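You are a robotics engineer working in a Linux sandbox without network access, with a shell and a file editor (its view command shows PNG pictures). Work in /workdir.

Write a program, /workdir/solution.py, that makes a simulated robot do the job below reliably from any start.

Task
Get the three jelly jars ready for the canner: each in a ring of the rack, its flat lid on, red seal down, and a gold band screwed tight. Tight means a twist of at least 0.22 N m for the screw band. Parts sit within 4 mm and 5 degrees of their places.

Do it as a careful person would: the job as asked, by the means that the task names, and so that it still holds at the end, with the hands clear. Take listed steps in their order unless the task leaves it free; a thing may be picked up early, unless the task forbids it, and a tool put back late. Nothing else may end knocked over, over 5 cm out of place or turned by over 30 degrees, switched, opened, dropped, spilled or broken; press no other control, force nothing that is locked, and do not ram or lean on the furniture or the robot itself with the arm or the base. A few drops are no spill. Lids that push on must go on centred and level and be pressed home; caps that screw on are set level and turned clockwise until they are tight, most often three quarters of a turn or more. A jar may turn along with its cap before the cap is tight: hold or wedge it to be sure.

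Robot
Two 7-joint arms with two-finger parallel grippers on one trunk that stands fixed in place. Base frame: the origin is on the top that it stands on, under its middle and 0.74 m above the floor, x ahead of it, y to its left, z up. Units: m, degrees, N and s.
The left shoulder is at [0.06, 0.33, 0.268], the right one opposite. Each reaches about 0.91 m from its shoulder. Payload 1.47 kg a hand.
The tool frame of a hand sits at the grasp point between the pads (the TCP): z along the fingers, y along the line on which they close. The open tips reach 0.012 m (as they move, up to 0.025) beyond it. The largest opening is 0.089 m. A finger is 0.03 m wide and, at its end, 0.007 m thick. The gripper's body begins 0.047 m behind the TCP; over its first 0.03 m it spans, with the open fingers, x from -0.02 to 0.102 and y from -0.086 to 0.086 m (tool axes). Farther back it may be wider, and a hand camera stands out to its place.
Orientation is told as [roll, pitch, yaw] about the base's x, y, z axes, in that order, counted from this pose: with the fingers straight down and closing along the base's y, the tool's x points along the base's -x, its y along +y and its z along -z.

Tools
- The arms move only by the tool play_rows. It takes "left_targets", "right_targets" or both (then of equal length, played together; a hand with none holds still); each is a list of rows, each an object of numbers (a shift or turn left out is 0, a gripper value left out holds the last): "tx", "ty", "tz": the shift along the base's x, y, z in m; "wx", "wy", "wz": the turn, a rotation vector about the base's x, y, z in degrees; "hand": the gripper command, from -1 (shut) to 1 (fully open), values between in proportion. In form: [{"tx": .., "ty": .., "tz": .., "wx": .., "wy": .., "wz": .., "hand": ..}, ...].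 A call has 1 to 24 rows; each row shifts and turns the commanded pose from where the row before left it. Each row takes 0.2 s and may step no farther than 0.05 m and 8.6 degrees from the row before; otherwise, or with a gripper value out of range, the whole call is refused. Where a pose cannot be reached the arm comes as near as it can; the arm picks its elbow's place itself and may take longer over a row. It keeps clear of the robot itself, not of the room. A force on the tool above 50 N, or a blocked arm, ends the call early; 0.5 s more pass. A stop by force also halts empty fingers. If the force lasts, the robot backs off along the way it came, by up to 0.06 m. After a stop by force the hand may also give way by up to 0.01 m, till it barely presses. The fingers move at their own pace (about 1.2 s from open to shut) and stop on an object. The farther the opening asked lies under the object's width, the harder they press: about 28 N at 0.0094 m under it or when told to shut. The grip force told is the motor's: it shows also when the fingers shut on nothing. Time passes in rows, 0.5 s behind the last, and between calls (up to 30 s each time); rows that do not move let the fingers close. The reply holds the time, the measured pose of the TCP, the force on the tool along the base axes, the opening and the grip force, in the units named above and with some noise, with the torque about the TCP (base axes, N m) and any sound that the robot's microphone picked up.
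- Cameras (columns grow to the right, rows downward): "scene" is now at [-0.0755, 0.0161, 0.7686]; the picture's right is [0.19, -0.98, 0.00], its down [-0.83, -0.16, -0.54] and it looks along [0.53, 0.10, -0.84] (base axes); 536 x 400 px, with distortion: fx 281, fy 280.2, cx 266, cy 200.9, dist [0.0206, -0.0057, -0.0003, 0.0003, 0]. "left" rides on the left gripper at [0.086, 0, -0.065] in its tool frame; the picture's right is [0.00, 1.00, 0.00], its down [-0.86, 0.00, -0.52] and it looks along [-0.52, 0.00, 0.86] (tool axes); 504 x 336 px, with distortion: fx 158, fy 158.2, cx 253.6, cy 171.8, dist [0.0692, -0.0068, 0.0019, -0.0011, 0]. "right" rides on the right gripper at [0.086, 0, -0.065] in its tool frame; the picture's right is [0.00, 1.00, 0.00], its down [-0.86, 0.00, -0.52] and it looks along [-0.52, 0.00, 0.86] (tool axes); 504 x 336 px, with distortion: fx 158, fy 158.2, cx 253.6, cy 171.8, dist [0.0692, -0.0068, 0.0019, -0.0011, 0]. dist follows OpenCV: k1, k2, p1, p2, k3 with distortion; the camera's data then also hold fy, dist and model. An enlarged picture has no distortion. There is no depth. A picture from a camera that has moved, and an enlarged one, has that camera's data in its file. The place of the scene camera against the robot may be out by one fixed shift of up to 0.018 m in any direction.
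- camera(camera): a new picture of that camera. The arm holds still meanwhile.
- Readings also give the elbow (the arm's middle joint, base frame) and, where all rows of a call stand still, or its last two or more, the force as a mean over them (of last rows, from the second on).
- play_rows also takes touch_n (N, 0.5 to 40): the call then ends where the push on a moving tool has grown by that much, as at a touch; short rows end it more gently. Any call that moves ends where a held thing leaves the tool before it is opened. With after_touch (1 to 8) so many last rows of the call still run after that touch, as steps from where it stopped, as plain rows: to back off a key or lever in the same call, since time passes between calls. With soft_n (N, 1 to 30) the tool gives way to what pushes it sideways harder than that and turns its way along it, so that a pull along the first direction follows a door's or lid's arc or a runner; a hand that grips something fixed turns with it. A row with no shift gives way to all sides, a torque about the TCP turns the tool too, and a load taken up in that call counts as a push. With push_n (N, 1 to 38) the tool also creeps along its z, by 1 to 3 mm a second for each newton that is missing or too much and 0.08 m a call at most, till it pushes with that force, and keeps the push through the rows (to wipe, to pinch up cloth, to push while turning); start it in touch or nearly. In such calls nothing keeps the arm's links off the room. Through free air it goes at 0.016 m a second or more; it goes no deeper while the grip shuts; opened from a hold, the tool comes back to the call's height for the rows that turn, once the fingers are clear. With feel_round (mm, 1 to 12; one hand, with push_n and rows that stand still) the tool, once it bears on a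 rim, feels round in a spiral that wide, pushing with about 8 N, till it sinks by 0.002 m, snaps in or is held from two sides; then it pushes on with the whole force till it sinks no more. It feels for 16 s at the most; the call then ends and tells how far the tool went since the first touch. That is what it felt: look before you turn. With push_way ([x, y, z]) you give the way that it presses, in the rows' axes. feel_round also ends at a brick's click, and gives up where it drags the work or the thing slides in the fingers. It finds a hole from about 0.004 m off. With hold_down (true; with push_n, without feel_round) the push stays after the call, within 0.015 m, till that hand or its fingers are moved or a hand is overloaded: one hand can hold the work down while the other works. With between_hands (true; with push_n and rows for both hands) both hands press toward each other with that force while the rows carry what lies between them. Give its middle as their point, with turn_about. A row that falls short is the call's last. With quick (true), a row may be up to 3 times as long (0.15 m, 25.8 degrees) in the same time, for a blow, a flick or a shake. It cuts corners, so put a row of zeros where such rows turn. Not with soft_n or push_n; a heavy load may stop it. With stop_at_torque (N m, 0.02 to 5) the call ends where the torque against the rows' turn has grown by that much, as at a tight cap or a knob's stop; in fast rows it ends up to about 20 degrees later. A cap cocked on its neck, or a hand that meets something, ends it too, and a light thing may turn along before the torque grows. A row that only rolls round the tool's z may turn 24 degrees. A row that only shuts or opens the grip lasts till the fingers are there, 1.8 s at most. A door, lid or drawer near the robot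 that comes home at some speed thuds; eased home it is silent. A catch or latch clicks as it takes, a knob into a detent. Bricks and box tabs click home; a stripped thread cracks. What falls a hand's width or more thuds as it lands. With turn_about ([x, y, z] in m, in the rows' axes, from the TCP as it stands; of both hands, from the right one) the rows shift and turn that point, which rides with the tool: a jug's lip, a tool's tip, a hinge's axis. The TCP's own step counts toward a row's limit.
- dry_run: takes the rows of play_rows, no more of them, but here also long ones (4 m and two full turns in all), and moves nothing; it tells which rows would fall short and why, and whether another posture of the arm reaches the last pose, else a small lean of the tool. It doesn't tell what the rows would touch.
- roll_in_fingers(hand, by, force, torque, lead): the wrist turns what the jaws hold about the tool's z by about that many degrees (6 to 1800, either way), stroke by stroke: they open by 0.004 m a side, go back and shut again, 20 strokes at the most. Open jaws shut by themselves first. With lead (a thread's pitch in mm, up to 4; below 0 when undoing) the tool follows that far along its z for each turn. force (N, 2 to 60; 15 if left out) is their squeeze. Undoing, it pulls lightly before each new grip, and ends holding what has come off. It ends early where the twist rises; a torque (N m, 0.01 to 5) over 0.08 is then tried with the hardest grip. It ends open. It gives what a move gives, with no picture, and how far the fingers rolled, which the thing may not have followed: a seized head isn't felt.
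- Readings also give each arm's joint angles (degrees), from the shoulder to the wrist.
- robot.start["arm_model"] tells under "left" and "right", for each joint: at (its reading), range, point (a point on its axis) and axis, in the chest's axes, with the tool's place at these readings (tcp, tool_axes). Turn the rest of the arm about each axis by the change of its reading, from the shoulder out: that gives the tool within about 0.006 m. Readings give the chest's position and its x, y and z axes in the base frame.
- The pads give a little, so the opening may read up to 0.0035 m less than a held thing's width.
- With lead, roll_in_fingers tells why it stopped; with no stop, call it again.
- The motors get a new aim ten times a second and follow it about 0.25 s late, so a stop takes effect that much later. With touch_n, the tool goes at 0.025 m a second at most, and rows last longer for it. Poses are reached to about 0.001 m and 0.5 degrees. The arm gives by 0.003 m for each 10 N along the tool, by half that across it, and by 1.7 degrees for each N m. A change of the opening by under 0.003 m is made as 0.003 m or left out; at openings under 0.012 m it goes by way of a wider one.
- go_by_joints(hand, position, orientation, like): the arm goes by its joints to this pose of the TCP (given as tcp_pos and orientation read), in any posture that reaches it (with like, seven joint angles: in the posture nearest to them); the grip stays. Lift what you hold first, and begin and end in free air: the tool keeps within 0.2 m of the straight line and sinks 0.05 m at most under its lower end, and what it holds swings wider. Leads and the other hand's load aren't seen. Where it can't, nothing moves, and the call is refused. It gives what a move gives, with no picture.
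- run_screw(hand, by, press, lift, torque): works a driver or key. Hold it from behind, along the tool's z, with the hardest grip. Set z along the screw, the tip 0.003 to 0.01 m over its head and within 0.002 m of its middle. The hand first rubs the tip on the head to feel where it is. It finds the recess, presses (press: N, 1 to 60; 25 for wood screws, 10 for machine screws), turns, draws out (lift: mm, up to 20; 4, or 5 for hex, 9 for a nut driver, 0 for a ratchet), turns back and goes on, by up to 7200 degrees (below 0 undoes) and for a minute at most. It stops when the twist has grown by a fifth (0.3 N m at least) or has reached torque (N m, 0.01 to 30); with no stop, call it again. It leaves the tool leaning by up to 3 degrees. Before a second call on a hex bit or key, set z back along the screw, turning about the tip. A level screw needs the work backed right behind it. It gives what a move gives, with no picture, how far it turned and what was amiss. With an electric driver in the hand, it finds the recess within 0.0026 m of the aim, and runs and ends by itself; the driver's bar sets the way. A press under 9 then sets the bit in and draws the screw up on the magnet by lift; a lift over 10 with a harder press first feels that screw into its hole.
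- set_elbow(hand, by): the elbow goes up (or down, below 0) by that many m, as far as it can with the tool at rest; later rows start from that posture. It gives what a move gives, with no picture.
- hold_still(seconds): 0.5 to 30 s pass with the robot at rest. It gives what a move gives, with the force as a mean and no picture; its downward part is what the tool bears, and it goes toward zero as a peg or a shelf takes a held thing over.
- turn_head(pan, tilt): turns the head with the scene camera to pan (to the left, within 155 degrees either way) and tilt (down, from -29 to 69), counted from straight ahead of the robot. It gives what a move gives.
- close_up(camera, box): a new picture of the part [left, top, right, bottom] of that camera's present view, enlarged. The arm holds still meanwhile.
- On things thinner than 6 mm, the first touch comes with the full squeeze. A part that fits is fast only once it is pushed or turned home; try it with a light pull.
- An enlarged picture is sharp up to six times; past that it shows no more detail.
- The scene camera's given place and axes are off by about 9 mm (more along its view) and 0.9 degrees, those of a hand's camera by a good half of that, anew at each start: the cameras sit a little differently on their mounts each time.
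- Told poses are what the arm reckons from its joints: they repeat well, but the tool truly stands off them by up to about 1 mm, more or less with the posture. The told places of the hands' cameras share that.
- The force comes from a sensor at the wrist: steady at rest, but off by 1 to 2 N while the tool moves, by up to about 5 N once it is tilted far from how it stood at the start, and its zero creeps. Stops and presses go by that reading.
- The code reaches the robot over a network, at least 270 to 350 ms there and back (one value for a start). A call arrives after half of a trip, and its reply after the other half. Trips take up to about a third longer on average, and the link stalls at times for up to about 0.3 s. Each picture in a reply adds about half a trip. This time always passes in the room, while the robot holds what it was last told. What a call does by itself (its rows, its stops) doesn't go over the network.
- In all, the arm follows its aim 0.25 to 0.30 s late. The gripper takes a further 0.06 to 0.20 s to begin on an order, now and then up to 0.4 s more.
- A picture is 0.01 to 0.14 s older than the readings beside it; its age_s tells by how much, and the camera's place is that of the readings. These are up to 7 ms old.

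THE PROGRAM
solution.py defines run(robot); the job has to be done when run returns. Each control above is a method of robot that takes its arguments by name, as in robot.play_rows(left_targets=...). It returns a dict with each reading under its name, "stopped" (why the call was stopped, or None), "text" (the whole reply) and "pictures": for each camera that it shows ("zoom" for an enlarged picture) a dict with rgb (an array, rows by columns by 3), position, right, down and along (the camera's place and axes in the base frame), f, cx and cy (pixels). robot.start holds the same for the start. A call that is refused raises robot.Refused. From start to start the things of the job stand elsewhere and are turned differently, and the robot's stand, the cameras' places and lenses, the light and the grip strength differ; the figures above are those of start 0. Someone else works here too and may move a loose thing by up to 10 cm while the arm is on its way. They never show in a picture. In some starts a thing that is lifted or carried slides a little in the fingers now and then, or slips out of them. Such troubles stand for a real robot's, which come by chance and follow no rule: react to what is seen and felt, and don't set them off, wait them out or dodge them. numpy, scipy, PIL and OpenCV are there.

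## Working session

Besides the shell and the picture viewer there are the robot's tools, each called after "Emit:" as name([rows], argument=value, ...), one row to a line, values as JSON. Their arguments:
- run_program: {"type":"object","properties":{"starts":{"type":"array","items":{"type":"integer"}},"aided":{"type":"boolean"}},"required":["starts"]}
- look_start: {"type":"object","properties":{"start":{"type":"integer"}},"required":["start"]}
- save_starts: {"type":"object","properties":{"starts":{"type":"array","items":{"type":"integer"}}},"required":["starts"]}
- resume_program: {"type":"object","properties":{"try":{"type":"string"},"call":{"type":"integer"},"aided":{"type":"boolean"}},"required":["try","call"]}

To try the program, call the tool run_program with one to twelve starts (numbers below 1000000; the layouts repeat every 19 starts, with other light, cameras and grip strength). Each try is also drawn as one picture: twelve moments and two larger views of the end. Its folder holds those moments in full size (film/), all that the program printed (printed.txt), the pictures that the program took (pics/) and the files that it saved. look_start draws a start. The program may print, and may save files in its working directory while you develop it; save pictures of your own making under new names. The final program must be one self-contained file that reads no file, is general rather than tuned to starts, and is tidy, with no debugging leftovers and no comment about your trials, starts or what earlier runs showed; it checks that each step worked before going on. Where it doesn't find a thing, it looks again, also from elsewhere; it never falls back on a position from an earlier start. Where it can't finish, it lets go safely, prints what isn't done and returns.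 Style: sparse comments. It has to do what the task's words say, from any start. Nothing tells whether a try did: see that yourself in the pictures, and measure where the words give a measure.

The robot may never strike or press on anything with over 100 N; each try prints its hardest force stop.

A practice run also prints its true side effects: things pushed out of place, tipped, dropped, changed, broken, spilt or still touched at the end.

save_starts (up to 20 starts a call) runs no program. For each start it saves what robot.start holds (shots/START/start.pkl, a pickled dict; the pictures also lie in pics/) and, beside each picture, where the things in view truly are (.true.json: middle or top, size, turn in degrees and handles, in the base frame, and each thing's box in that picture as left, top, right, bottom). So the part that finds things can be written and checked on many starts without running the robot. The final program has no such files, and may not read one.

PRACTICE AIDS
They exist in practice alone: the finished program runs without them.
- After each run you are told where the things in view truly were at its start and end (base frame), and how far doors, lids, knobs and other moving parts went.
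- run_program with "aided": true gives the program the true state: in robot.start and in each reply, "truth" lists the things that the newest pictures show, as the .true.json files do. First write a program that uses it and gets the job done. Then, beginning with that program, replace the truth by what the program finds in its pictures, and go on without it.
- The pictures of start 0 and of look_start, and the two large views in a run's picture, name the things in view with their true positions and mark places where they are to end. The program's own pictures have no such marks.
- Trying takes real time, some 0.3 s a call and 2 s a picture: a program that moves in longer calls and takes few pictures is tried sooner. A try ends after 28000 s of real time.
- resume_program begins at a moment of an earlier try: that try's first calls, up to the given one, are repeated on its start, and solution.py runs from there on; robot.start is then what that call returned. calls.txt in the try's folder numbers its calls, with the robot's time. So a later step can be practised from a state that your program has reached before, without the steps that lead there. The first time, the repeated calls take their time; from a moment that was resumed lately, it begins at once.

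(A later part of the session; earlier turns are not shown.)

```bash
cd /workdir; cat src/b_parts.py src/b_rack.py src/b_toppled.py
```

```text
def redness(rgb):
    red, green, blue = np.moveaxis(rgb, -1, 0)
    return np.clip((red - green - abs(green - blue)) / (rgb.sum(-1) + 20) / 0.5, 0, 1)


def goldness(rgb):
    red, green, blue = np.moveaxis(rgb, -1, 0)
    yellow = np.clip((np.minimum(red, green) - blue) / (rgb.sum(-1) + 20) / 0.06 - 0.5, 0, 1)
    return yellow * np.clip((green - blue) / np.maximum(red - blue, 1) / 0.15 - 3.7, 0, 1)


def paleness(rgb):
    return np.clip(2 - np.ptp(rgb, axis=-1) / (rgb.sum(-1) + 20) / 0.07, 0, 1)


# Where on a circle an edge shows, as a range of the cosine between the wall's normal and the way to the camera.
ALL_ROUND, NEAR_SIDE, FAR_SIDE, FAR_END = (-1, 1), (0, 1), (-1, 0), (-1, -0.3)
SPOKES = np.array([heading(angle) for angle in range(0, 360, 5)])


@dataclass(eq=False)
class Kind:
    """A kind of part. Edges and faces are circles (radius, height over the foot); the faces show its tint."""
    name: str
    radius: float
    height: float
    edges: list
    faces: list = None
    tint: object = None
    least_match: float = 0.0
    least_tint: float = 0.0
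    hold: float = 0.0
    approach: float = 0.0
    squeeze: float = 0.0
    release: float = 0.0
    upside_down: object = None

    @property
    def ways_up(self):
        return [self, self.upside_down] if self.upside_down else [self]


JAR = Kind('jar', 0.029, 0.080, edges=[(0.0228, 0.0708, FAR_SIDE)],
           faces=[(0.010, 0.0708), (0.018, 0.0708)], tint=redness, least_match=0.73, least_tint=0.1,
           hold=0.056, approach=0.080, squeeze=0.0, release=0.075)
JAR_ENDS = replace(JAR, radius=JAR.height / 2, approach=OPEN, release=OPEN)
LID = Kind('lid', 0.0264, 0.004, edges=[(0.0264, 0.003, ALL_ROUND)],
           faces=[(0.010, 0.003), (0.024, 0.003)], tint=paleness, least_match=0.65, least_tint=0.8,
           hold=0.021, approach=0.062, squeeze=0.046, release=0.068)
BAND = Kind('band', 0.0292, 0.015,
            edges=[(0.0217, 0.015, ALL_ROUND), (0.0276, 0.015, FAR_END), (0.0292, 0.0013, NEAR_SIDE)],
            faces=[(0.0247, 0.015), (0.028, 0.011)], tint=goldness, least_match=0.6, least_tint=0.12,
            hold=0.0235, approach=0.076, squeeze=0.0, release=0.072)
LID.upside_down = replace(LID, edges=[(0.0261, 0.002, ALL_ROUND), (0.0203, 0.004, FAR_SIDE)],
                          faces=[(0.0238, 0.002)], tint=redness, least_tint=0.11)
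BAND.upside_down = replace(BAND, edges=[(0.0292, 0.015, ALL_ROUND), (0.0217, 0.001, FAR_SIDE)],
                           faces=[(0.028, 0.014), (0.0247, 0.002)], least_match=0.7)
WIRE = Kind('ring', WIRE_RADIUS, 0.0, edges=[(WIRE_RADIUS + side, 0.0, ALL_ROUND) for side in (-0.0013, 0.0013)])


@dataclass
class Part:
    """A part's pose; match is the share of its outline that was found in each picture."""
    kind: Kind
    foot: np.ndarray
    lean: np.ndarray = field(default_factory=lambda: np.zeros(3))
    match: float = 0.0

    def above(self, height):
        return self.foot + height * turn(self.lean)[:, 2]

    @property
    def middle(self):
        return self.above(self.kind.height / 2)

    @property
    def face(self):
        """The middle of the face that shows from above."""
        return self.above(self.kind.edges[0][1])

    def rings(self, circles):
        axes = turn(self.lean)
        return self.foot + np.vstack([radius * SPOKES + height * UP for radius, height, *_ in circles]) @ axes.T

    def outline(self, view):
        """Which points of the edges a camera can see, their pixels and the normals there."""
        axes, points = turn(self.lean), self.rings(self.kind.edges)
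        spokes = np.tile(SPOKES @ axes.T, (len(self.kind.edges), 1))
        low, high = np.repeat([edge[2] for edge in self.kind.edges], len(SPOKES), axis=0).T
        facing = ((view.position - points) * spokes).sum(1) / norm(view.position - points, axis=1)
        seen = (low <= facing) & (facing <= high) & view.shows(points)
        pixels = view.project(points[seen])
        along = view.project(points[seen] + 1e-4 * np.cross(axes[:, 2], spokes[seen])) - pixels
        return seen, pixels, along[:, ::-1] * [1, -1] / norm(along, axis=1, keepdims=True)

    def is_in(self, *views):
        """Whether the outline fits and some picture shows the right colour; glare may spoil the others."""
        tint = max(self.kind.tint(view.sample(self.rings(self.kind.faces)[None])).mean() for view in views)
        return self.match > (self.kind.least_match if len(views) == 1 else 0.55) and tint > self.kind.least_tint


def disc_of_shifts(reach, step, first=heading(0), second=heading(90)):
    count = round(reach / step)
    pairs = np.mgrid[-count:count + 1, -count:count + 1].reshape(2, -1).T
    return step * pairs[norm(pairs, axis=1) < count + 0.5] @ np.array([first, second])


def best_of(parts, count, spacing):
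    kept = []
    for part in sorted(parts, key=lambda part: -part.match):
        if len(kept) < count and all(norm(part.foot - other.foot) >= spacing for other in kept):
            kept.append(part)
    return kept


def search(view, guesses, shifts):
    """The shifted guesses whose outlines run best along the edges in a picture."""
    found = []
    for guess in guesses:
        seen, _, normals = guess.outline(view)
        if seen.sum() < 15:
            continue
        directions = pick(view.edges, view.project(guess.rings(guess.kind.edges)[seen] + shifts[:, None]))
        score = (directions @ [1, -1j] * (normals @ [1, 1j]) ** 2).real.mean(1)
        for _ in range(2):
            best = score.argmax()
            found.append(Part(guess.kind, guess.foot + shifts[best], guess.lean, score[best]))
            score[norm(shifts - shifts[best], axis=1) < 0.002] = -1
    return best_of(found, 2 + len(guesses) // 2, 0)


def refine(views, part, rise=0.0, tilt=0.0, shift=1.0):
    """Fits a part's outline to the edges nearby; rise, tilt and shift tell how far off it may be."""
    spread = np.maximum([shift, shift, rise, tilt, tilt], 1e-6)
    pivot = part.kind.edges[0][1]

    def moved(x):
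        lean = part.lean + [x[3], x[4], 0]
        return Part(part.kind, part.face + x[:3] - pivot * turn(lean)[:, 2], lean)

    def gaps(x):
        points = moved(x).rings(part.kind.edges)
        return np.concatenate([((view.project(points[seen]) - pixels) * normals).sum(1)
                               for view, seen, pixels, normals, _ in marks])

    x = np.zeros(5)
    for reach in (0.002, 0.0015, 0.001, 0.0007):
        steps, marks = np.linspace(-reach, reach, 41), []
        for view in views:
            seen, pixels, normals = moved(x).outline(view)
            if seen.sum() < 15:
                return Part(part.kind, part.foot, part.lean)
            scale = view.focal[0] / ((part.face - view.position) @ view.axes[2])
            profile = pick(view.logarithm, pixels[:, None] + scale * steps[:, None] * normals[:, None])
            slope = norm(np.gradient(profile, steps, axis=1), axis=-1)
            best = (slope * np.exp(-(steps / reach) ** 2)).argmax(1)
            strength = np.minimum(slope[np.arange(len(best)), best] / 150, 1)
            marks.append((view, seen, pixels + scale * steps[best, None] * normals, normals / scale, strength))
        weights = np.concatenate([mark[4] for mark in marks])
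        for _ in range(3):
            gap = gaps(x)
            slopes = np.array([(gaps(x + step) - gap) / step.sum() for step in np.diag([1e-5] * 3 + [0.02] * 2)]).T
            trusted = slopes.T * weights / (1 + (4 * gap / reach) ** 2) / 0.001 ** 2
            x -= np.linalg.solve(trusted @ slopes + np.diag(spread ** -2.0), trusted @ gap + x / spread ** 2)
    fitted = moved(x)
    found = np.split(weights * np.exp(-(gaps(x) / 0.0003) ** 2), np.cumsum([len(mark[4]) for mark in marks[:-1]], dtype=int))
    fitted.match = min(map(np.mean, found))
    return fitted


def good_fits(view, guesses, reach, earlier=(), rise=0.003, tilt=3.0):
    """The fits near some guesses that the pictures bear out; the best and least leaning come first."""
    fits = [refine([*earlier, view], part, rise, 0 if part.kind is JAR else tilt)
            for part in search(view, guesses, disc_of_shifts(reach, 0.001))]
    return sorted((fit for fit in fits if fit.is_in(view, *earlier)), key=lambda fit: 0.001 * norm(fit.lean) - fit.match)


def locate(*where, **freedom):
    return next(iter(good_fits(*where, **freedom)), None)


ON_THE_EDGE = [19 * heading(way) for way in range(0, 360, 90)]
ANY_LEAN = [tilt * heading(way) for tilt, step in ((13, 60), (25, 30), (36, 30)) for way in range(0, 360, step)]


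def resting_poses(kind, point, levels, leans):
    """A part standing at each level; a lid or band may also lean on something."""
    poses = [Part(kind, at_height(point, z)) for z in levels]
    if kind is not JAR:
        poses += [Part(kind, at_height(point, 0.004 + kind.radius * np.radians(norm(lean))), lean) for lean in leans]
    return poses


def scan(view, kind, leans):
    """The parts of a kind in a picture of the table: rings of their size that also have their outline and colour."""
    step, level = 0.002, PEG_TOP if kind is LID else BOARD_TOP
    radius, height, _ = kind.edges[0]
    grid = plane_grid(*WORK_AREA, level + height, step)
    colours = view.sample(grid)
    edges = edge_directions(np.log(colours + 30), blur=0.8) * view.shows(grid)[..., None]
    offsets = step * np.tensordot([1j, 1], np.mgrid[-20:21, -20:21], 1)
    ring = np.exp(2j * np.angle(offsets) - ((abs(offsets) - radius) / 0.003) ** 2)
    votes = cv2.filter2D(edges[..., 0], -1, ring.real) + cv2.filter2D(edges[..., 1], -1, ring.imag)
    votes *= cv2.blur(kind.tint(colours), (27, 27)) > kind.least_tint / 3
    peaks = (votes == cv2.dilate(votes, np.ones((15, 15)))) & (votes > 0.15 * abs(ring).sum())
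    found = []
    for peak in grid[peaks][np.argsort(-votes[peaks])[:12]]:
        sight = (peak - view.position) / (peak - view.position)[2]
        guesses = [Part(kind, guess.foot + at_height(sight * (guess.foot[2] - level), 0), guess.lean)
                   for guess in resting_poses(kind, peak, [level], leans)]
        found += search(view, guesses, disc_of_shifts(0.012, 0.0015))
    return [part for part in found if view.shows(part.rings(kind.edges)).all() and part.is_in(view)]
@dataclass
class Rack:
    centre: np.ndarray
    angle: float

    def holes(self):
        rings = [0.018 * k * heading(self.angle + 30 + 60 * j / k) for k in range(1, 5) for j in range(6 * k)]
        return self.centre + np.array(rings)

    def seat(self, number):
        return self.centre + SEAT_OFFSET * heading(self.angle + 120 * number)


def dark_spots(view, centre, reach):
    """Where holes of the rack's size lie on the plane of its plate."""
    step = 0.0004
    grid = plane_grid(centre - reach, centre + reach, PLATE_TOP, step)
    grey = cv2.GaussianBlur(view.sample(grid).mean(-1), (0, 0), 0.8)
    around = cv2.morphologyEx(grey, cv2.MORPH_CLOSE, cv2.getStructuringElement(cv2.MORPH_ELLIPSE, (27, 27)))
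    dark = (grey < 0.68 * around) & view.shows(grid)
    spots = []
    for contour in cv2.findContours(dark.astype(np.uint8), cv2.RETR_LIST, cv2.CHAIN_APPROX_NONE)[0]:
        m = cv2.moments(contour)
        if 13e-6 < m['m00'] * step ** 2 < 60e-6:
            spread = np.linalg.eigvalsh([[m['mu20'], m['mu11']], [m['mu11'], m['mu02']]]) / m['m00']
            if spread[0] > 0.75 * spread[1] and m['m00'] > 0.97 * 4 * np.pi * np.sqrt(spread.prod()):
                spots.append(grid[0, 0] + step * np.array([m['m01'], m['m10'], 0]) / m['m00'])
    return np.reshape(spots, (-1, 3))


def match_holes(view, guess, reach=0.08):
    """The rack whose holes fit a picture, with the numbers and pixels of the holes that were seen."""
    spots = dark_spots(view, guess.centre, PLATE_RADIUS + reach)
    if len(spots) < 8:
        raise Trouble('the rack is not in view')
    seen, holes = ((points - guess.centre) @ [1, 1j, 0] for points in (spots, guess.holes()))

    def vote(factor):
        shifts = (seen[:, None] - factor * holes).ravel()
        shifts = np.append(shifts[abs(shifts) < reach], 0)
        flat = np.c_[shifts.real, shifts.imag]
        counts = cKDTree(flat).query_ball_point(flat, 0.002, return_length=True)
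        return counts.max(), factor, shifts[counts.argmax()]

    def settle(_, factor, shift):
        for limit in (0.003, 0.002, 0.0015):
            gaps = abs(seen[:, None] - shift - factor * holes)
            near = gaps.min(1) < limit
            if len(set(gaps.argmin(1)[near])) > 3:
                factor, shift = np.polyfit(holes[gaps.argmin(1)[near]], seen[near], 1)
        return near.sum(), factor, shift, gaps.argmin(1)[near], spots[near]

    factors = np.outer([1, 0.96, 1.04], np.exp(1j * np.radians(np.arange(-30, 30, 2)))).ravel()
    votes = sorted(map(vote, factors), key=lambda vote: -vote[0])[:8]
    count, factor, shift, numbers, matched = max((settle(*vote) for vote in votes), key=lambda fit: fit[0])
    if count < max(8, 0.6 * np.sum(abs(seen - shift) < PLATE_RADIUS)):
        raise Trouble('the rack is not in view')
    rack = Rack(guess.centre + [shift.real, shift.imag, 0], guess.angle + np.angle(factor, deg=True))
    return rack, numbers, view.project(matched)


def fit_camera(views, guess, rack_known=False):
    """A camera's trim and the place of the rack, from pictures of the holes in the rack's grey plate."""
    matches = [match_holes(view, guess) for view in views]

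    def rack_of(x):
        return guess if rack_known else Rack(guess.centre + [x[6], x[7], 0], guess.angle + np.degrees(x[8]))

    def miss(x):
        holes = rack_of(x).holes()
        gaps = [View(view.picture, x[:6]).on_plane(pixels, PLATE_TOP) - holes[numbers]
                for view, (_, numbers, pixels) in zip(views, matches)]
        return np.r_[np.vstack(gaps)[:, :2].ravel() / 0.0003, x[:6] / 0.01, x[6:]]

    fit = least_squares(miss, np.zeros(9), loss='soft_l1', x_scale=0.01)
    if np.median(abs(fit.fun)) > 2:
        raise Trouble('the pictures of the rack do not agree')
    error, rack = fit.x[:6], rack_of(fit.x)
    greys = np.vstack([View(view.picture, error).sample(rack.centre + disc_of_shifts(0.08, 0.004)[None])[0] for view in views])
    greys = greys[(greys.min(1) > 40) & (greys.max(1) < 245)]
    cast = np.median(greys / greys.mean(1, keepdims=True), axis=0) if len(greys) > 100 else 1.0
    return (error, cast), rack


def face_the_rings(view, rack):
    """The holes repeat every 60 degrees; this picks the turn at which the seats lie in the wire rings."""
    def rings_seen(option):
        rings = [Part(WIRE, at_height(option.seat(number), WIRE_TOP - 0.0015)) for number in range(3)]
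        return sum(search(view, [ring], disc_of_shifts(0.003, 0.001))[0].match for ring in rings)
    return max((rack, Rack(rack.centre, rack.angle + 60)), key=rings_seen)


@dataclass
class Board:
    centre: np.ndarray
    sides: np.ndarray
    half: np.ndarray

    def outside(self, points):
        """How far points lie beyond the board's edge; negative on the board."""
        return (abs((points[..., :2] - self.centre) @ self.sides.T) - self.half).max(-1)


def find_board(view, rack):
    """The slate round the rack, with its frame."""
    step, frame = 0.002, 0.008
    grid = plane_grid(*WORK_AREA, BOARD_TOP, step)
    colours = cv2.GaussianBlur(view.sample(grid), (0, 0), 0.7) + 1
    round_rack = abs(norm(grid - rack.centre, axis=-1) - PLATE_RADIUS - 0.018) < 0.008
    ratio = colours / np.median(colours[round_rack], axis=0)
    slate = (np.ptp(ratio, axis=-1) < 0.22 * ratio.mean(-1)) & (ratio.mean(-1) > 0.55) & (ratio.mean(-1) < 1.45)
    slate = cv2.morphologyEx(slate.astype(np.uint8), cv2.MORPH_OPEN, np.ones((7, 7)))
    labels = cv2.connectedComponents(slate)[1]
    kept = np.flatnonzero(np.bincount(labels[round_rack])[1:] > 20) + 1
    if not len(kept):
        raise Trouble('the board is not in view')
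    centre, size, angle = cv2.minAreaRect(grid[np.isin(labels, kept)][:, :2].astype(np.float32))
    return Board(np.array(centre), np.array([heading(angle)[:2], heading(angle + 90)[:2]]), np.array(size) / 2 + frame)
JELLY = [(0.0248, 0.007), (0.0255, 0.052), (0.0228, 0.0708)]
GLASS = [(0.031, 0.0), (0.031, 0.075)]
STRAY_LEVEL = 0.06


def red_patch(view, known):
    """The pixels round the largest red thing on the table that is none of the known jars, or None."""
    red = (redness(view.rgb) > 0.08).astype(np.uint8)
    for jar in known:
        cv2.fillConvexPoly(red, cv2.convexHull(view.project(jar.rings(GLASS)).astype(np.int32)), 0)
    red = cv2.morphologyEx(cv2.morphologyEx(red, cv2.MORPH_OPEN, np.ones((3, 3))), cv2.MORPH_CLOSE, np.ones((9, 9)))
    patches = []
    for contour in cv2.findContours(red, cv2.RETR_EXTERNAL, cv2.CHAIN_APPROX_SIMPLE)[0]:
        points = view.on_plane(contour[:, 0], STRAY_LEVEL)[:, :2]
        if np.all((WORK_AREA[0] < points) & (points < WORK_AREA[1]), axis=1).mean() > 0.5:
            patches.append((cv2.contourArea(cv2.convexHull(points.astype(np.float32))), contour[:, 0]))
    area, patch = max(patches, key=lambda patch: patch[0], default=(0, None))
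    return patch if area > 0.0012 else None


def fit_stray(sights):
    """The jar whose jelly covers the red patches of some (view, patch) pairs; its narrow end is the mouth."""
    ways = SPOKES[::2, :2].T
    first = np.mean([view.on_plane(patch, STRAY_LEVEL).mean(0) for view, patch in sights], axis=0)

    def jar_of(x):
        lean = np.array([100 * x[3], 100 * x[4], 0])
        return Part(JAR, x[:3] - JAR.height / 2 * turn(lean)[:, 2], lean)

    def miss(x):
        """In mm. Glare, the label and other jars hide some of the jelly, so a patch that is too small counts less."""
        points = jar_of(x).rings(JELLY)
        gaps = np.concatenate([((view.project(points) @ ways).max(0) - (patch @ ways).max(0) - 0.3)
                               * 1000 * ((first - view.position) @ view.axes[2]) / view.focal[0] for view, patch in sights])
        return np.where(gaps > 0, 2 * np.log1p(abs(gaps) / 2), gaps)

    leans = [np.zeros(3)] + [0.7 * heading(way) for way in range(0, 360, 45)]
    fits = [least_squares(miss, np.r_[first, lean[:2]], loss='soft_l1', x_scale=[0.01] * 3 + [0.3] * 2) for lean in leans]
    best = min(fits, key=lambda fit: fit.cost + 1e6 * (norm(fit.x[3:]) > 1.1))
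    jar = jar_of(best.x)
    jar.match = np.mean(abs(best.fun) < 1.5)
    return jar
```

```bash
cd /workdir; sed -n 1,330p src/d_job.py
```

```text
CRUISE = 0.16
MIDDLE = at_height(np.mean(WORK_AREA, axis=0), BOARD_TOP)
LID_FOOT, LOOSE_BAND_FOOT, SEATED_BAND_FOOT = JAR_TOP - 0.002, JAR_TOP - 0.0065, JAR_TOP - 0.0115
FOOT_IN_RACK = {JAR: PLATE_TOP, LID: LID_FOOT, BAND: LOOSE_BAND_FOOT}
STACK = [None, JAR, LID, BAND]
TIGHT = 0.33
GIVE = 0.00025
MOST_FAILURES = 9


def below(kind):
    return STACK[STACK.index(kind) - 1]


def hand_outline(pose, opening):
    """Points on the fingers, the gripper's body, its camera and the wrist."""
    tip, half = tip_reach(opening), opening / 2
    finger = [(x, y, z) for x in (-0.015, 0, 0.015)
              for y, z in ((half, tip), (half + 0.007, tip), (half + 0.014, tip - 0.012), (half + 0.016, -0.02))]
    side = finger + [(0, 0.08, -0.04), (-0.03, 0.052, -0.045), (0.03, 0.052, -0.045),
                     (0.07, 0.015, -0.05), (0.105, 0.015, -0.05), (-0.058, 0.018, -0.075)]
    side += [(x, 0.04, z) for x in (-0.055, 0.055) for z in (-0.13, -0.2, -0.28)]
    return pose.p + np.vstack([side, np.multiply(side, (1, -1, 1))]) @ pose.axes.T


def off_path(point, start, end):
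    way = (end - start)[:2]
    return apart(point, start + np.clip((point - start)[:2] @ way / (way @ way + 1e-12), 0, 1) * (end - start))


@dataclass
class Seat:
    """A ring of the rack with what is known of the jar in it."""
    number: int
    done: Kind = None
    jar_offset: np.ndarray = field(default_factory=lambda: np.zeros(3))
    lid_offset: np.ndarray = field(default_factory=lambda: np.zeros(3))
    threaded: bool = False
    tight: bool = False
    failures: int = 0

    def has(self, kind):
        return STACK.index(self.done) >= STACK.index(kind)


class Job:
    def __init__(self, robot):
        self.robot = robot
        self.arms = self.left, self.right = Arm(robot, 'left'), Arm(robot, 'right')
        self.head_picture, self.head_trim = robot.start['pictures']['scene'], ()
        self.rack = self.board = None
        self.seats = [Seat(number) for number in range(3)]
        self.seat = self.seats[0]
        self.loose, self.pegs, self.missed = [], [], []
        self.retries = 0
        self.mishaps = Trouble, robot.Refused, ValueError, IndexError, cv2.error

    # Looking

    def scene(self, centre, radius):
        box = View(self.head_picture, *self.head_trim).box_round(centre, radius)
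        return View(self.robot.close_up(camera='scene', box=box)['pictures']['zoom'], *self.head_trim)

    def park(self, *arms):
        for arm in sorted(arms or self.arms, key=lambda arm: -arm.pose.p[2]):
            aside = Pose(np.array([0.38, 0.40 * arm.side, 0.26]), 90 * arm.side)
            if norm(arm.pose.p - aside.p) > 0.01:
                arm.swing(aside)

    def views_from_head(self):
        """Pictures that cover the table, each with the point at its middle."""
        self.park()
        for aside in (0, 0.275, -0.275):
            centre = MIDDLE + aside * heading(90)
            yield self.scene(centre, 0.22), centre

    def views_from_hands(self):
        for ahead, aside, yaw in ((-0.04, 0.0, 120), (0.06, 0.05, 180), (0.0, 0.25, 150), (-0.12, 0.1, 120)):
            for arm in self.arms:
                centre = MIDDLE + [ahead, aside * arm.side, 0]
                arm.swing(arm.camera_over(centre, 0.24, yaw * arm.side).shifted(-0.05 * heading(yaw * arm.side)))
                view = arm.look(centre, 0.17)
                self.park()
                yield view, centre

    def find_rack(self):
        angle = self.rack.angle if self.rack else 0
        for view, centre in chain(self.views_from_head(), self.views_from_hands()):
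            with suppress(Trouble):
                rack = match_holes(view, Rack(at_height(centre, PLATE_TOP), angle), reach=0.16)[0]
                if not any(seat.done for seat in self.seats):
                    view = self.scene(rack.centre, 0.12)
                    rack = face_the_rings(view, match_holes(view, rack)[0])
                self.rack = Rack(rack.centre, angle + wrap(rack.angle - angle, 120))
                return
        raise Trouble('the rack is not in view')

    def get_bearings(self):
        """Finds the rack and the board, and trues up all three cameras on the rack's holes."""
        self.find_rack()
        for arm in self.arms:
            views = []
            for yaw, ahead, aside in ((50, 0.02, 0.03), (120, 0.0, -0.03), (190, 0.045, -0.02), (260, 0.03, 0.02)):
                yaw = (yaw + 10 * (self.retries % 3)) * arm.side
                place = self.rack.centre + ahead * heading(yaw) + aside * arm.side * heading(yaw + 90)
                arm.swing(Pose(at_height(place, 0.19), yaw))
                views.append(arm.look(self.rack.centre, 0.125))
            arm.trim, self.rack = fit_camera(views, self.rack)
            self.park()
        self.head_trim = fit_camera([self.scene(self.rack.centre, 0.12)], self.rack, rack_known=True)[0]
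        self.board = find_board(self.scene(MIDDLE, 0.36), self.rack)

    def place_of(self, seat):
        return self.rack.seat(seat.number)

    def axis_of(self, seat):
        return self.place_of(seat) + seat.jar_offset

    def loose_parts(self, view, leans):
        """The parts in a picture, less those on the jars in the rack. Lids come last, as a band in glare is like one."""
        found, taken = [], [at_height(self.place_of(seat), JAR_TOP - 0.004) for seat in self.seats if seat.done]
        for kind in (JAR, BAND, LID):
            parts = [replace(part, kind=kind) for way_up in kind.ways_up for part in scan(view, way_up, leans)
                     if not any(view.off_sight(part.face, top) < 0.02 for top in taken)]
            found, taken = found + parts, taken + [part.face for part in parts if part.match > 0.77]
        return found

    def note_loose(self, parts):
        self.loose = [part for kind in STACK[1:] for part in best_of([p for p in parts if p.kind is kind], 3, 0.04)]
        self.pegs = self.pegs or [part.foot for part in self.loose if part.kind is LID]

    def survey(self):
        self.note_loose([part for view, _ in self.views_from_head() for part in self.loose_parts(view, ON_THE_EDGE)])

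    def look_around(self, kind):
        """Looks harder, also with the hands' cameras, until a loose part of a kind is known."""
        views = chain(self.views_from_head(), self.views_from_hands())
        while not any(part.kind is kind for part in self.loose) and (seen := next(views, None)):
            self.note_loose(self.loose + self.loose_parts(seen[0], ANY_LEAN))

    def find_stray(self, upright):
        """The pose of a jar that is neither in a ring nor upright on the board, as seen from several sides, or None."""
        known = upright + [Part(JAR, self.axis_of(seat)) for seat in self.seats if seat.done]
        for view, _ in self.views_from_head():
            if (patch := red_patch(view, known)) is not None:
                break
        else:
            return None
        place = view.on_plane(patch, STRAY_LEVEL).mean(0)
        arm, views = self.arm_for(place), [self.scene(place, 0.1)]
        for yaw in (50, 150, 250):
            arm.swing(Pose(at_height(place, 0.19), (yaw + 15 * (self.retries % 3)) * arm.side))
            views.append(arm.look(place, 0.09))
        self.park()
        sights = [(view, patch) for view in views if (patch := red_patch(view, known)) is not None]
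        jar = fit_stray(sights) if len(sights) > 2 else None
        return jar if jar and jar.match > 0.4 else None

    def inspect(self, arm, seat):
        """The topmost part at a seat, or None, as seen from straight above and at a slant."""
        place = self.place_of(seat)
        way = bearing(self.rack.centre - place) + 60 * self.retries
        yaw = 155 * arm.side + wrap(way - 155 * arm.side, 180)
        arm.swing(arm.camera_over(place, 0.19, yaw).shifted(-0.015 * heading(yaw)))
        above = arm.look(at_height((3 * place + self.rack.centre) / 4, JAR_TOP), 0.07)
        try:
            self.rack = match_holes(above, self.rack, reach=0.012)[0]
        except Trouble:
            self.find_rack()
            raise Trouble('the rack was not where it had been') from None
        place = self.place_of(seat)
        guesses = [Part(kind, at_height(place, z)) for kind, z in
                   ((BAND, SEATED_BAND_FOOT + 0.002), (LID, LID_FOOT), (JAR, PLATE_TOP)) if seat.has(below(kind))]
        top = next(filter(None, (locate(above, [guess], 0.012) for guess in guesses)), None)
        if top is None:
            return None
        arm.reach(Pose(at_height(place, CRUISE), yaw), within=0.005)
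        return locate(arm.look(at_height(place, JAR_TOP), 0.05), [top], 0.003, [above], rise=0.01, tilt=10)

    def in_hand(self, arm, kind):
        """Where a part lies in the fingers. A band shows all of its pose; the others show how far they slid down."""
        axes = arm.pose.axes
        guess = Part(kind, arm.pose.p + kind.hold * axes[:, 2], arm.pose.lean)
        view = arm.look(guess.face, 0.05)
        if kind is BAND:
            guesses = [Part(kind, guess.foot, guess.lean + tip * axes[:, 1]) for tip in (0, -12, 12)]
            shifts, freedom = disc_of_shifts(0.008, 0.0008, axes[:, 0], axes[:, 2]), dict(tilt=10)
        else:
            guesses, shifts, freedom = [guess], np.outer(np.arange(-0.003, 0.015, 0.0005), axes[:, 2]), dict(shift=0.0002)
        fits = [refine([view], part, rise=0.01, **freedom) for part in search(view, guesses, shifts)]
        return max((fit for fit in fits if fit.match > 0.55), key=lambda fit: fit.match, default=guess)

    # Planning

    def clearance(self, pose, opening, target):
        """How far a hand stays from everything but the thing at the target; height counts double."""
        points = hand_outline(pose, opening)
        things = [(part.foot, part.kind.radius, part.foot[2] + part.kind.height) for part in self.loose]
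        things += [(peg, 0.012, PEG_TOP) for peg in self.pegs]
        things += [(self.place_of(seat), WIRE_RADIUS, JAR_TOP + 0.01) for seat in self.seats if seat.done]
        things = [thing for thing in things if apart(thing[0], target) > 0.02]
        things += [(self.place_of(seat), WIRE_RADIUS + 0.004, WIRE_TOP) for seat in self.seats]
        if apart(target, self.rack.centre) > PLATE_RADIUS:
            things.append((self.rack.centre, PLATE_RADIUS, PLATE_TOP))
        gaps = [np.maximum(norm(points[:, :2] - centre[:2], axis=1) - radius, 2 * (points[:, 2] - top)).min()
                for centre, radius, top in things]
        if points[:, 2].min() < BOARD_TOP - 0.002:
            gaps.append(np.maximum(self.board.outside(points), 2 * (points[:, 2] - BOARD_TOP)).min())
        # The leaflet leans back from just behind the board's near edge.
        leaflet = self.board.centre[0] - abs(self.board.sides[:, 0]) @ self.board.half - 0.012
        return min(*gaps, (points[:, 0] - leaflet + 0.73 * points[:, 2]).min())

    def pose_for(self, arm, part, opening, like):
        """The pose that holds a part with the most room round the hand. A leaning part is taken where its rim is level."""
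        kind, tilt = part.kind, norm(part.lean)
        place = part.middle + (kind.hold - kind.height / 2) * UP
        yaws = np.arange(arm.yaw_range[0], arm.yaw_range[1] + 1, 5.0)
        ways = [(0, 0), (0.011, 0), (-0.011, 0)] if kind in LID.ways_up else [(0, 0)]
        if tilt > 7:
            yaws = yaws[tilt * abs(np.cos(np.radians(yaws - bearing(part.lean)))) < 3]
            place[2] = max(place[2] - 0.003, kind.hold + BOARD_TOP * (part.middle[2] > BOARD_TOP))
        elif kind in LID.ways_up:
            # The rim of an upturned lid lies so low that only the corners of the fingers get hold of it.
            corner = (0.014, 0.0165, 0.012)[self.retries % 3]
            ways = [(corner, -20), (-corner, 20)] + ways * (kind is LID)

        def option(yaw, off_centre, slant):
            pose = Pose(place + off_centre * heading(yaw), yaw).tipped(slant * heading(yaw + 90), part.foot)
            room = self.clearance(pose, opening, place)
            return (room > 0.001 and not off_centre, min(room, 0.025) - 2e-5 * abs(yaw - like)), pose

        options = sorted((option(yaw, *way) for yaw in yaws for way in ways), key=lambda option: option[0], reverse=True)
        for _, pose in options[:20]:
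            if arm.can_take(pose):
                return pose
        raise Trouble(f'a {kind.name} is out of reach')

    def free_spot(self, near):
        """A place on the board with room for a part and the fingers."""
        grid = plane_grid(*WORK_AREA, BOARD_TOP, 0.01).reshape(-1, 3)
        things = [(part.foot, part.kind.radius) for part in self.loose] + [(peg, 0.012) for peg in self.pegs]
        gaps = [norm((grid - centre)[:, :2], axis=1) - radius for centre, radius in things + [(self.rack.centre, PLATE_RADIUS)]]
        room = np.min([*gaps, 0.015 - self.board.outside(grid), grid[:, 0] - self.board.centre[0] + 0.14], axis=0)
        return grid[np.argmax(np.minimum(room, 0.06) - 0.05 * norm(grid - near, axis=1))]

    def roomy(self, poses, kind):
        """The poses, upright or leaning, that leave room round a hand; the roomiest come first."""
        def room(pose):
            over_board = hand_outline(pose, kind.approach)[:, 2].min() - min(BOARD_TOP, pose.p[2] - JAR.radius - 0.003)
            return round(min(self.clearance(pose, kind.approach, pose.p), 2 * over_board, 0.012), 3)
        return [pose for pose in sorted(poses, key=room, reverse=True) if room(pose) > -0.002 and norm(pose.lean) < 73]

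    def ways_to_move(self, jar, spot):
        """Each (stands, arm, kind, grasp, goal) that sets a stray jar on its foot, then those that only lay it down."""
        tilt, middle = norm(jar.lean), jar.middle
        hinges = [jar.lean / tilt] if tilt > 10 else SPOKES[:36:4]
        slants = sorted((-15, 0, 10, 20, 30, 45, 60), key=lambda slant: abs(slant - tilt / 2))
        across = [Pose(jar.above(hold), bearing(hinge) + 90, slant * hinge)
                  for hold in (0.05, 0.06, 0.04) for slant in slants for hinge in hinges]
        options = [(JAR, across, -jar.lean, True)]
        if tilt > 45:
            by_ends = [Pose(middle, bearing(jar.lean), (tilt - 90) * hinges[0])]
            options += [(kind, poses, (90 - tilt) * hinges[0], False) for kind, poses in ((JAR, across), (JAR_ENDS, by_ends))]
        arms = sorted(self.arms, key=lambda arm: arm is not self.arm_for(middle))
        for (kind, poses, tip, stands), arm in product(options, arms):
            grasps = [Pose(pose.p + 0.003 * UP, yaw, pose.lean)
                      for pose in poses for yaw in pose.yaw + 180 * np.arange(-3, 3) if -15 < yaw * arm.side < 330]
            for grasp in filter(arm.can_take, self.roomy(grasps, kind)):
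                place = spot + (JAR.height / 2 if stands else JAR.radius) * UP + turn(tip) @ (grasp.p - middle)
                goals = [Pose(place, grasp.yaw, grasp.lean + tip).turned(yaw * arm.side - grasp.yaw, spot)
                         for yaw in range(30, 300, 15)]
                goals.sort(key=lambda goal: goal.axes[:, 2] @ heading(70 * arm.side) if stands
                           else abs(abs(goal.yaw - grasp.yaw) - 90))
                for goal in filter(arm.can_take, self.roomy(goals, kind)):
                    if all(arm.can_take(grasp.towards(goal, share).raised_to(0.18)) for share in (0, 0.3, 0.6)):
                        yield stands, arm, kind, grasp, goal
                        break

    def arm_for(self, place):
        return self.left if place[1] > self.rack.centre[1] - 0.02 else self.right

    def in_the_way(self, start, end):
        jars = [part.foot for part in self.loose if part.kind is JAR] + [self.place_of(s) for s in self.seats if s.done]
        return any(apart(jar, start) > 0.02 and off_path(jar, start, end) < min(0.07, apart(jar, start) - 0.001) for jar in jars)

    def misses(self, part):
        return sum(apart(part.foot, spot) < 0.02 for spot in self.missed)

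    def next_pair(self, kind, seats):
        """The seat to serve next and the loose part to take there. Jars go to the far rings first."""
        parts = [part for part in self.loose if part.kind is kind]
        if not parts:
            return seats[self.retries % len(seats)], None
        middle = np.mean([part.foot for part in parts], axis=0)
        seat = max(seats, key=lambda seat: apart(self.place_of(seat), middle)
                   - (kind is JAR and any(apart(self.place_of(seat), part.foot) < 0.06 for part in parts)))
        place = self.place_of(seat)

        def cost(part):
            return apart(part.foot, place) + (kind is JAR and self.in_the_way(part.foot, place)) + 2 * self.misses(part)

        return seat, min(parts, key=cost)

    # Handling

    def fetch(self, arm, part, guesses):
        """Looks at a part from two heights and closes the fingers on it. Tells how it lay."""
        def hover(height, **options):
            if abs(grasp.yaw - arm.pose.yaw) + norm(grasp.lean - arm.pose.lean) > 15:
                arm.travel(grasp.raised_to(CRUISE), CRUISE, within=0.005)
            arm.reach(grasp.raised_to(height), touch_n=8, **options)

        kind, views = part.kind, []
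        grasp = self.pose_for(arm, part, kind.approach, (150, 230, 70)[self.retries % 3] * arm.side)
        self.loose = [other for other in self.loose if other is not part]
        self.missed.append(part.foot)
        arm.swing(grasp)
        for height, reach, rise, tilt in ((CRUISE, 0.035, 0.003 if kind is JAR else 0.006, 8), (0, 0.004, 0.01, 20)):
            height = max(height, part.foot[2] + kind.height + 0.04)
            hover(height, opening=kind.approach, within=0.002)
            view = arm.look(part.face, kind.radius + reach + 0.02)
            guesses = good_fits(view, guesses, reach, views, rise, tilt)
            if not guesses:
                raise Trouble(f'a {kind.name} is no longer where it was seen')
            part, views = guesses[0], [view]
            grasp = self.pose_for(arm, part, kind.approach, grasp.yaw)
            if kind is LID and self.clearance(grasp, kind.approach, part.foot) < -0.004:
                raise Trouble('there is no room for the hand round a lid')
        if abs(grasp.yaw - arm.pose.yaw) + norm(grasp.lean - arm.pose.lean) > 2 or apart(grasp.p, arm.pose.p) > 0.001:
            hover(height)
```

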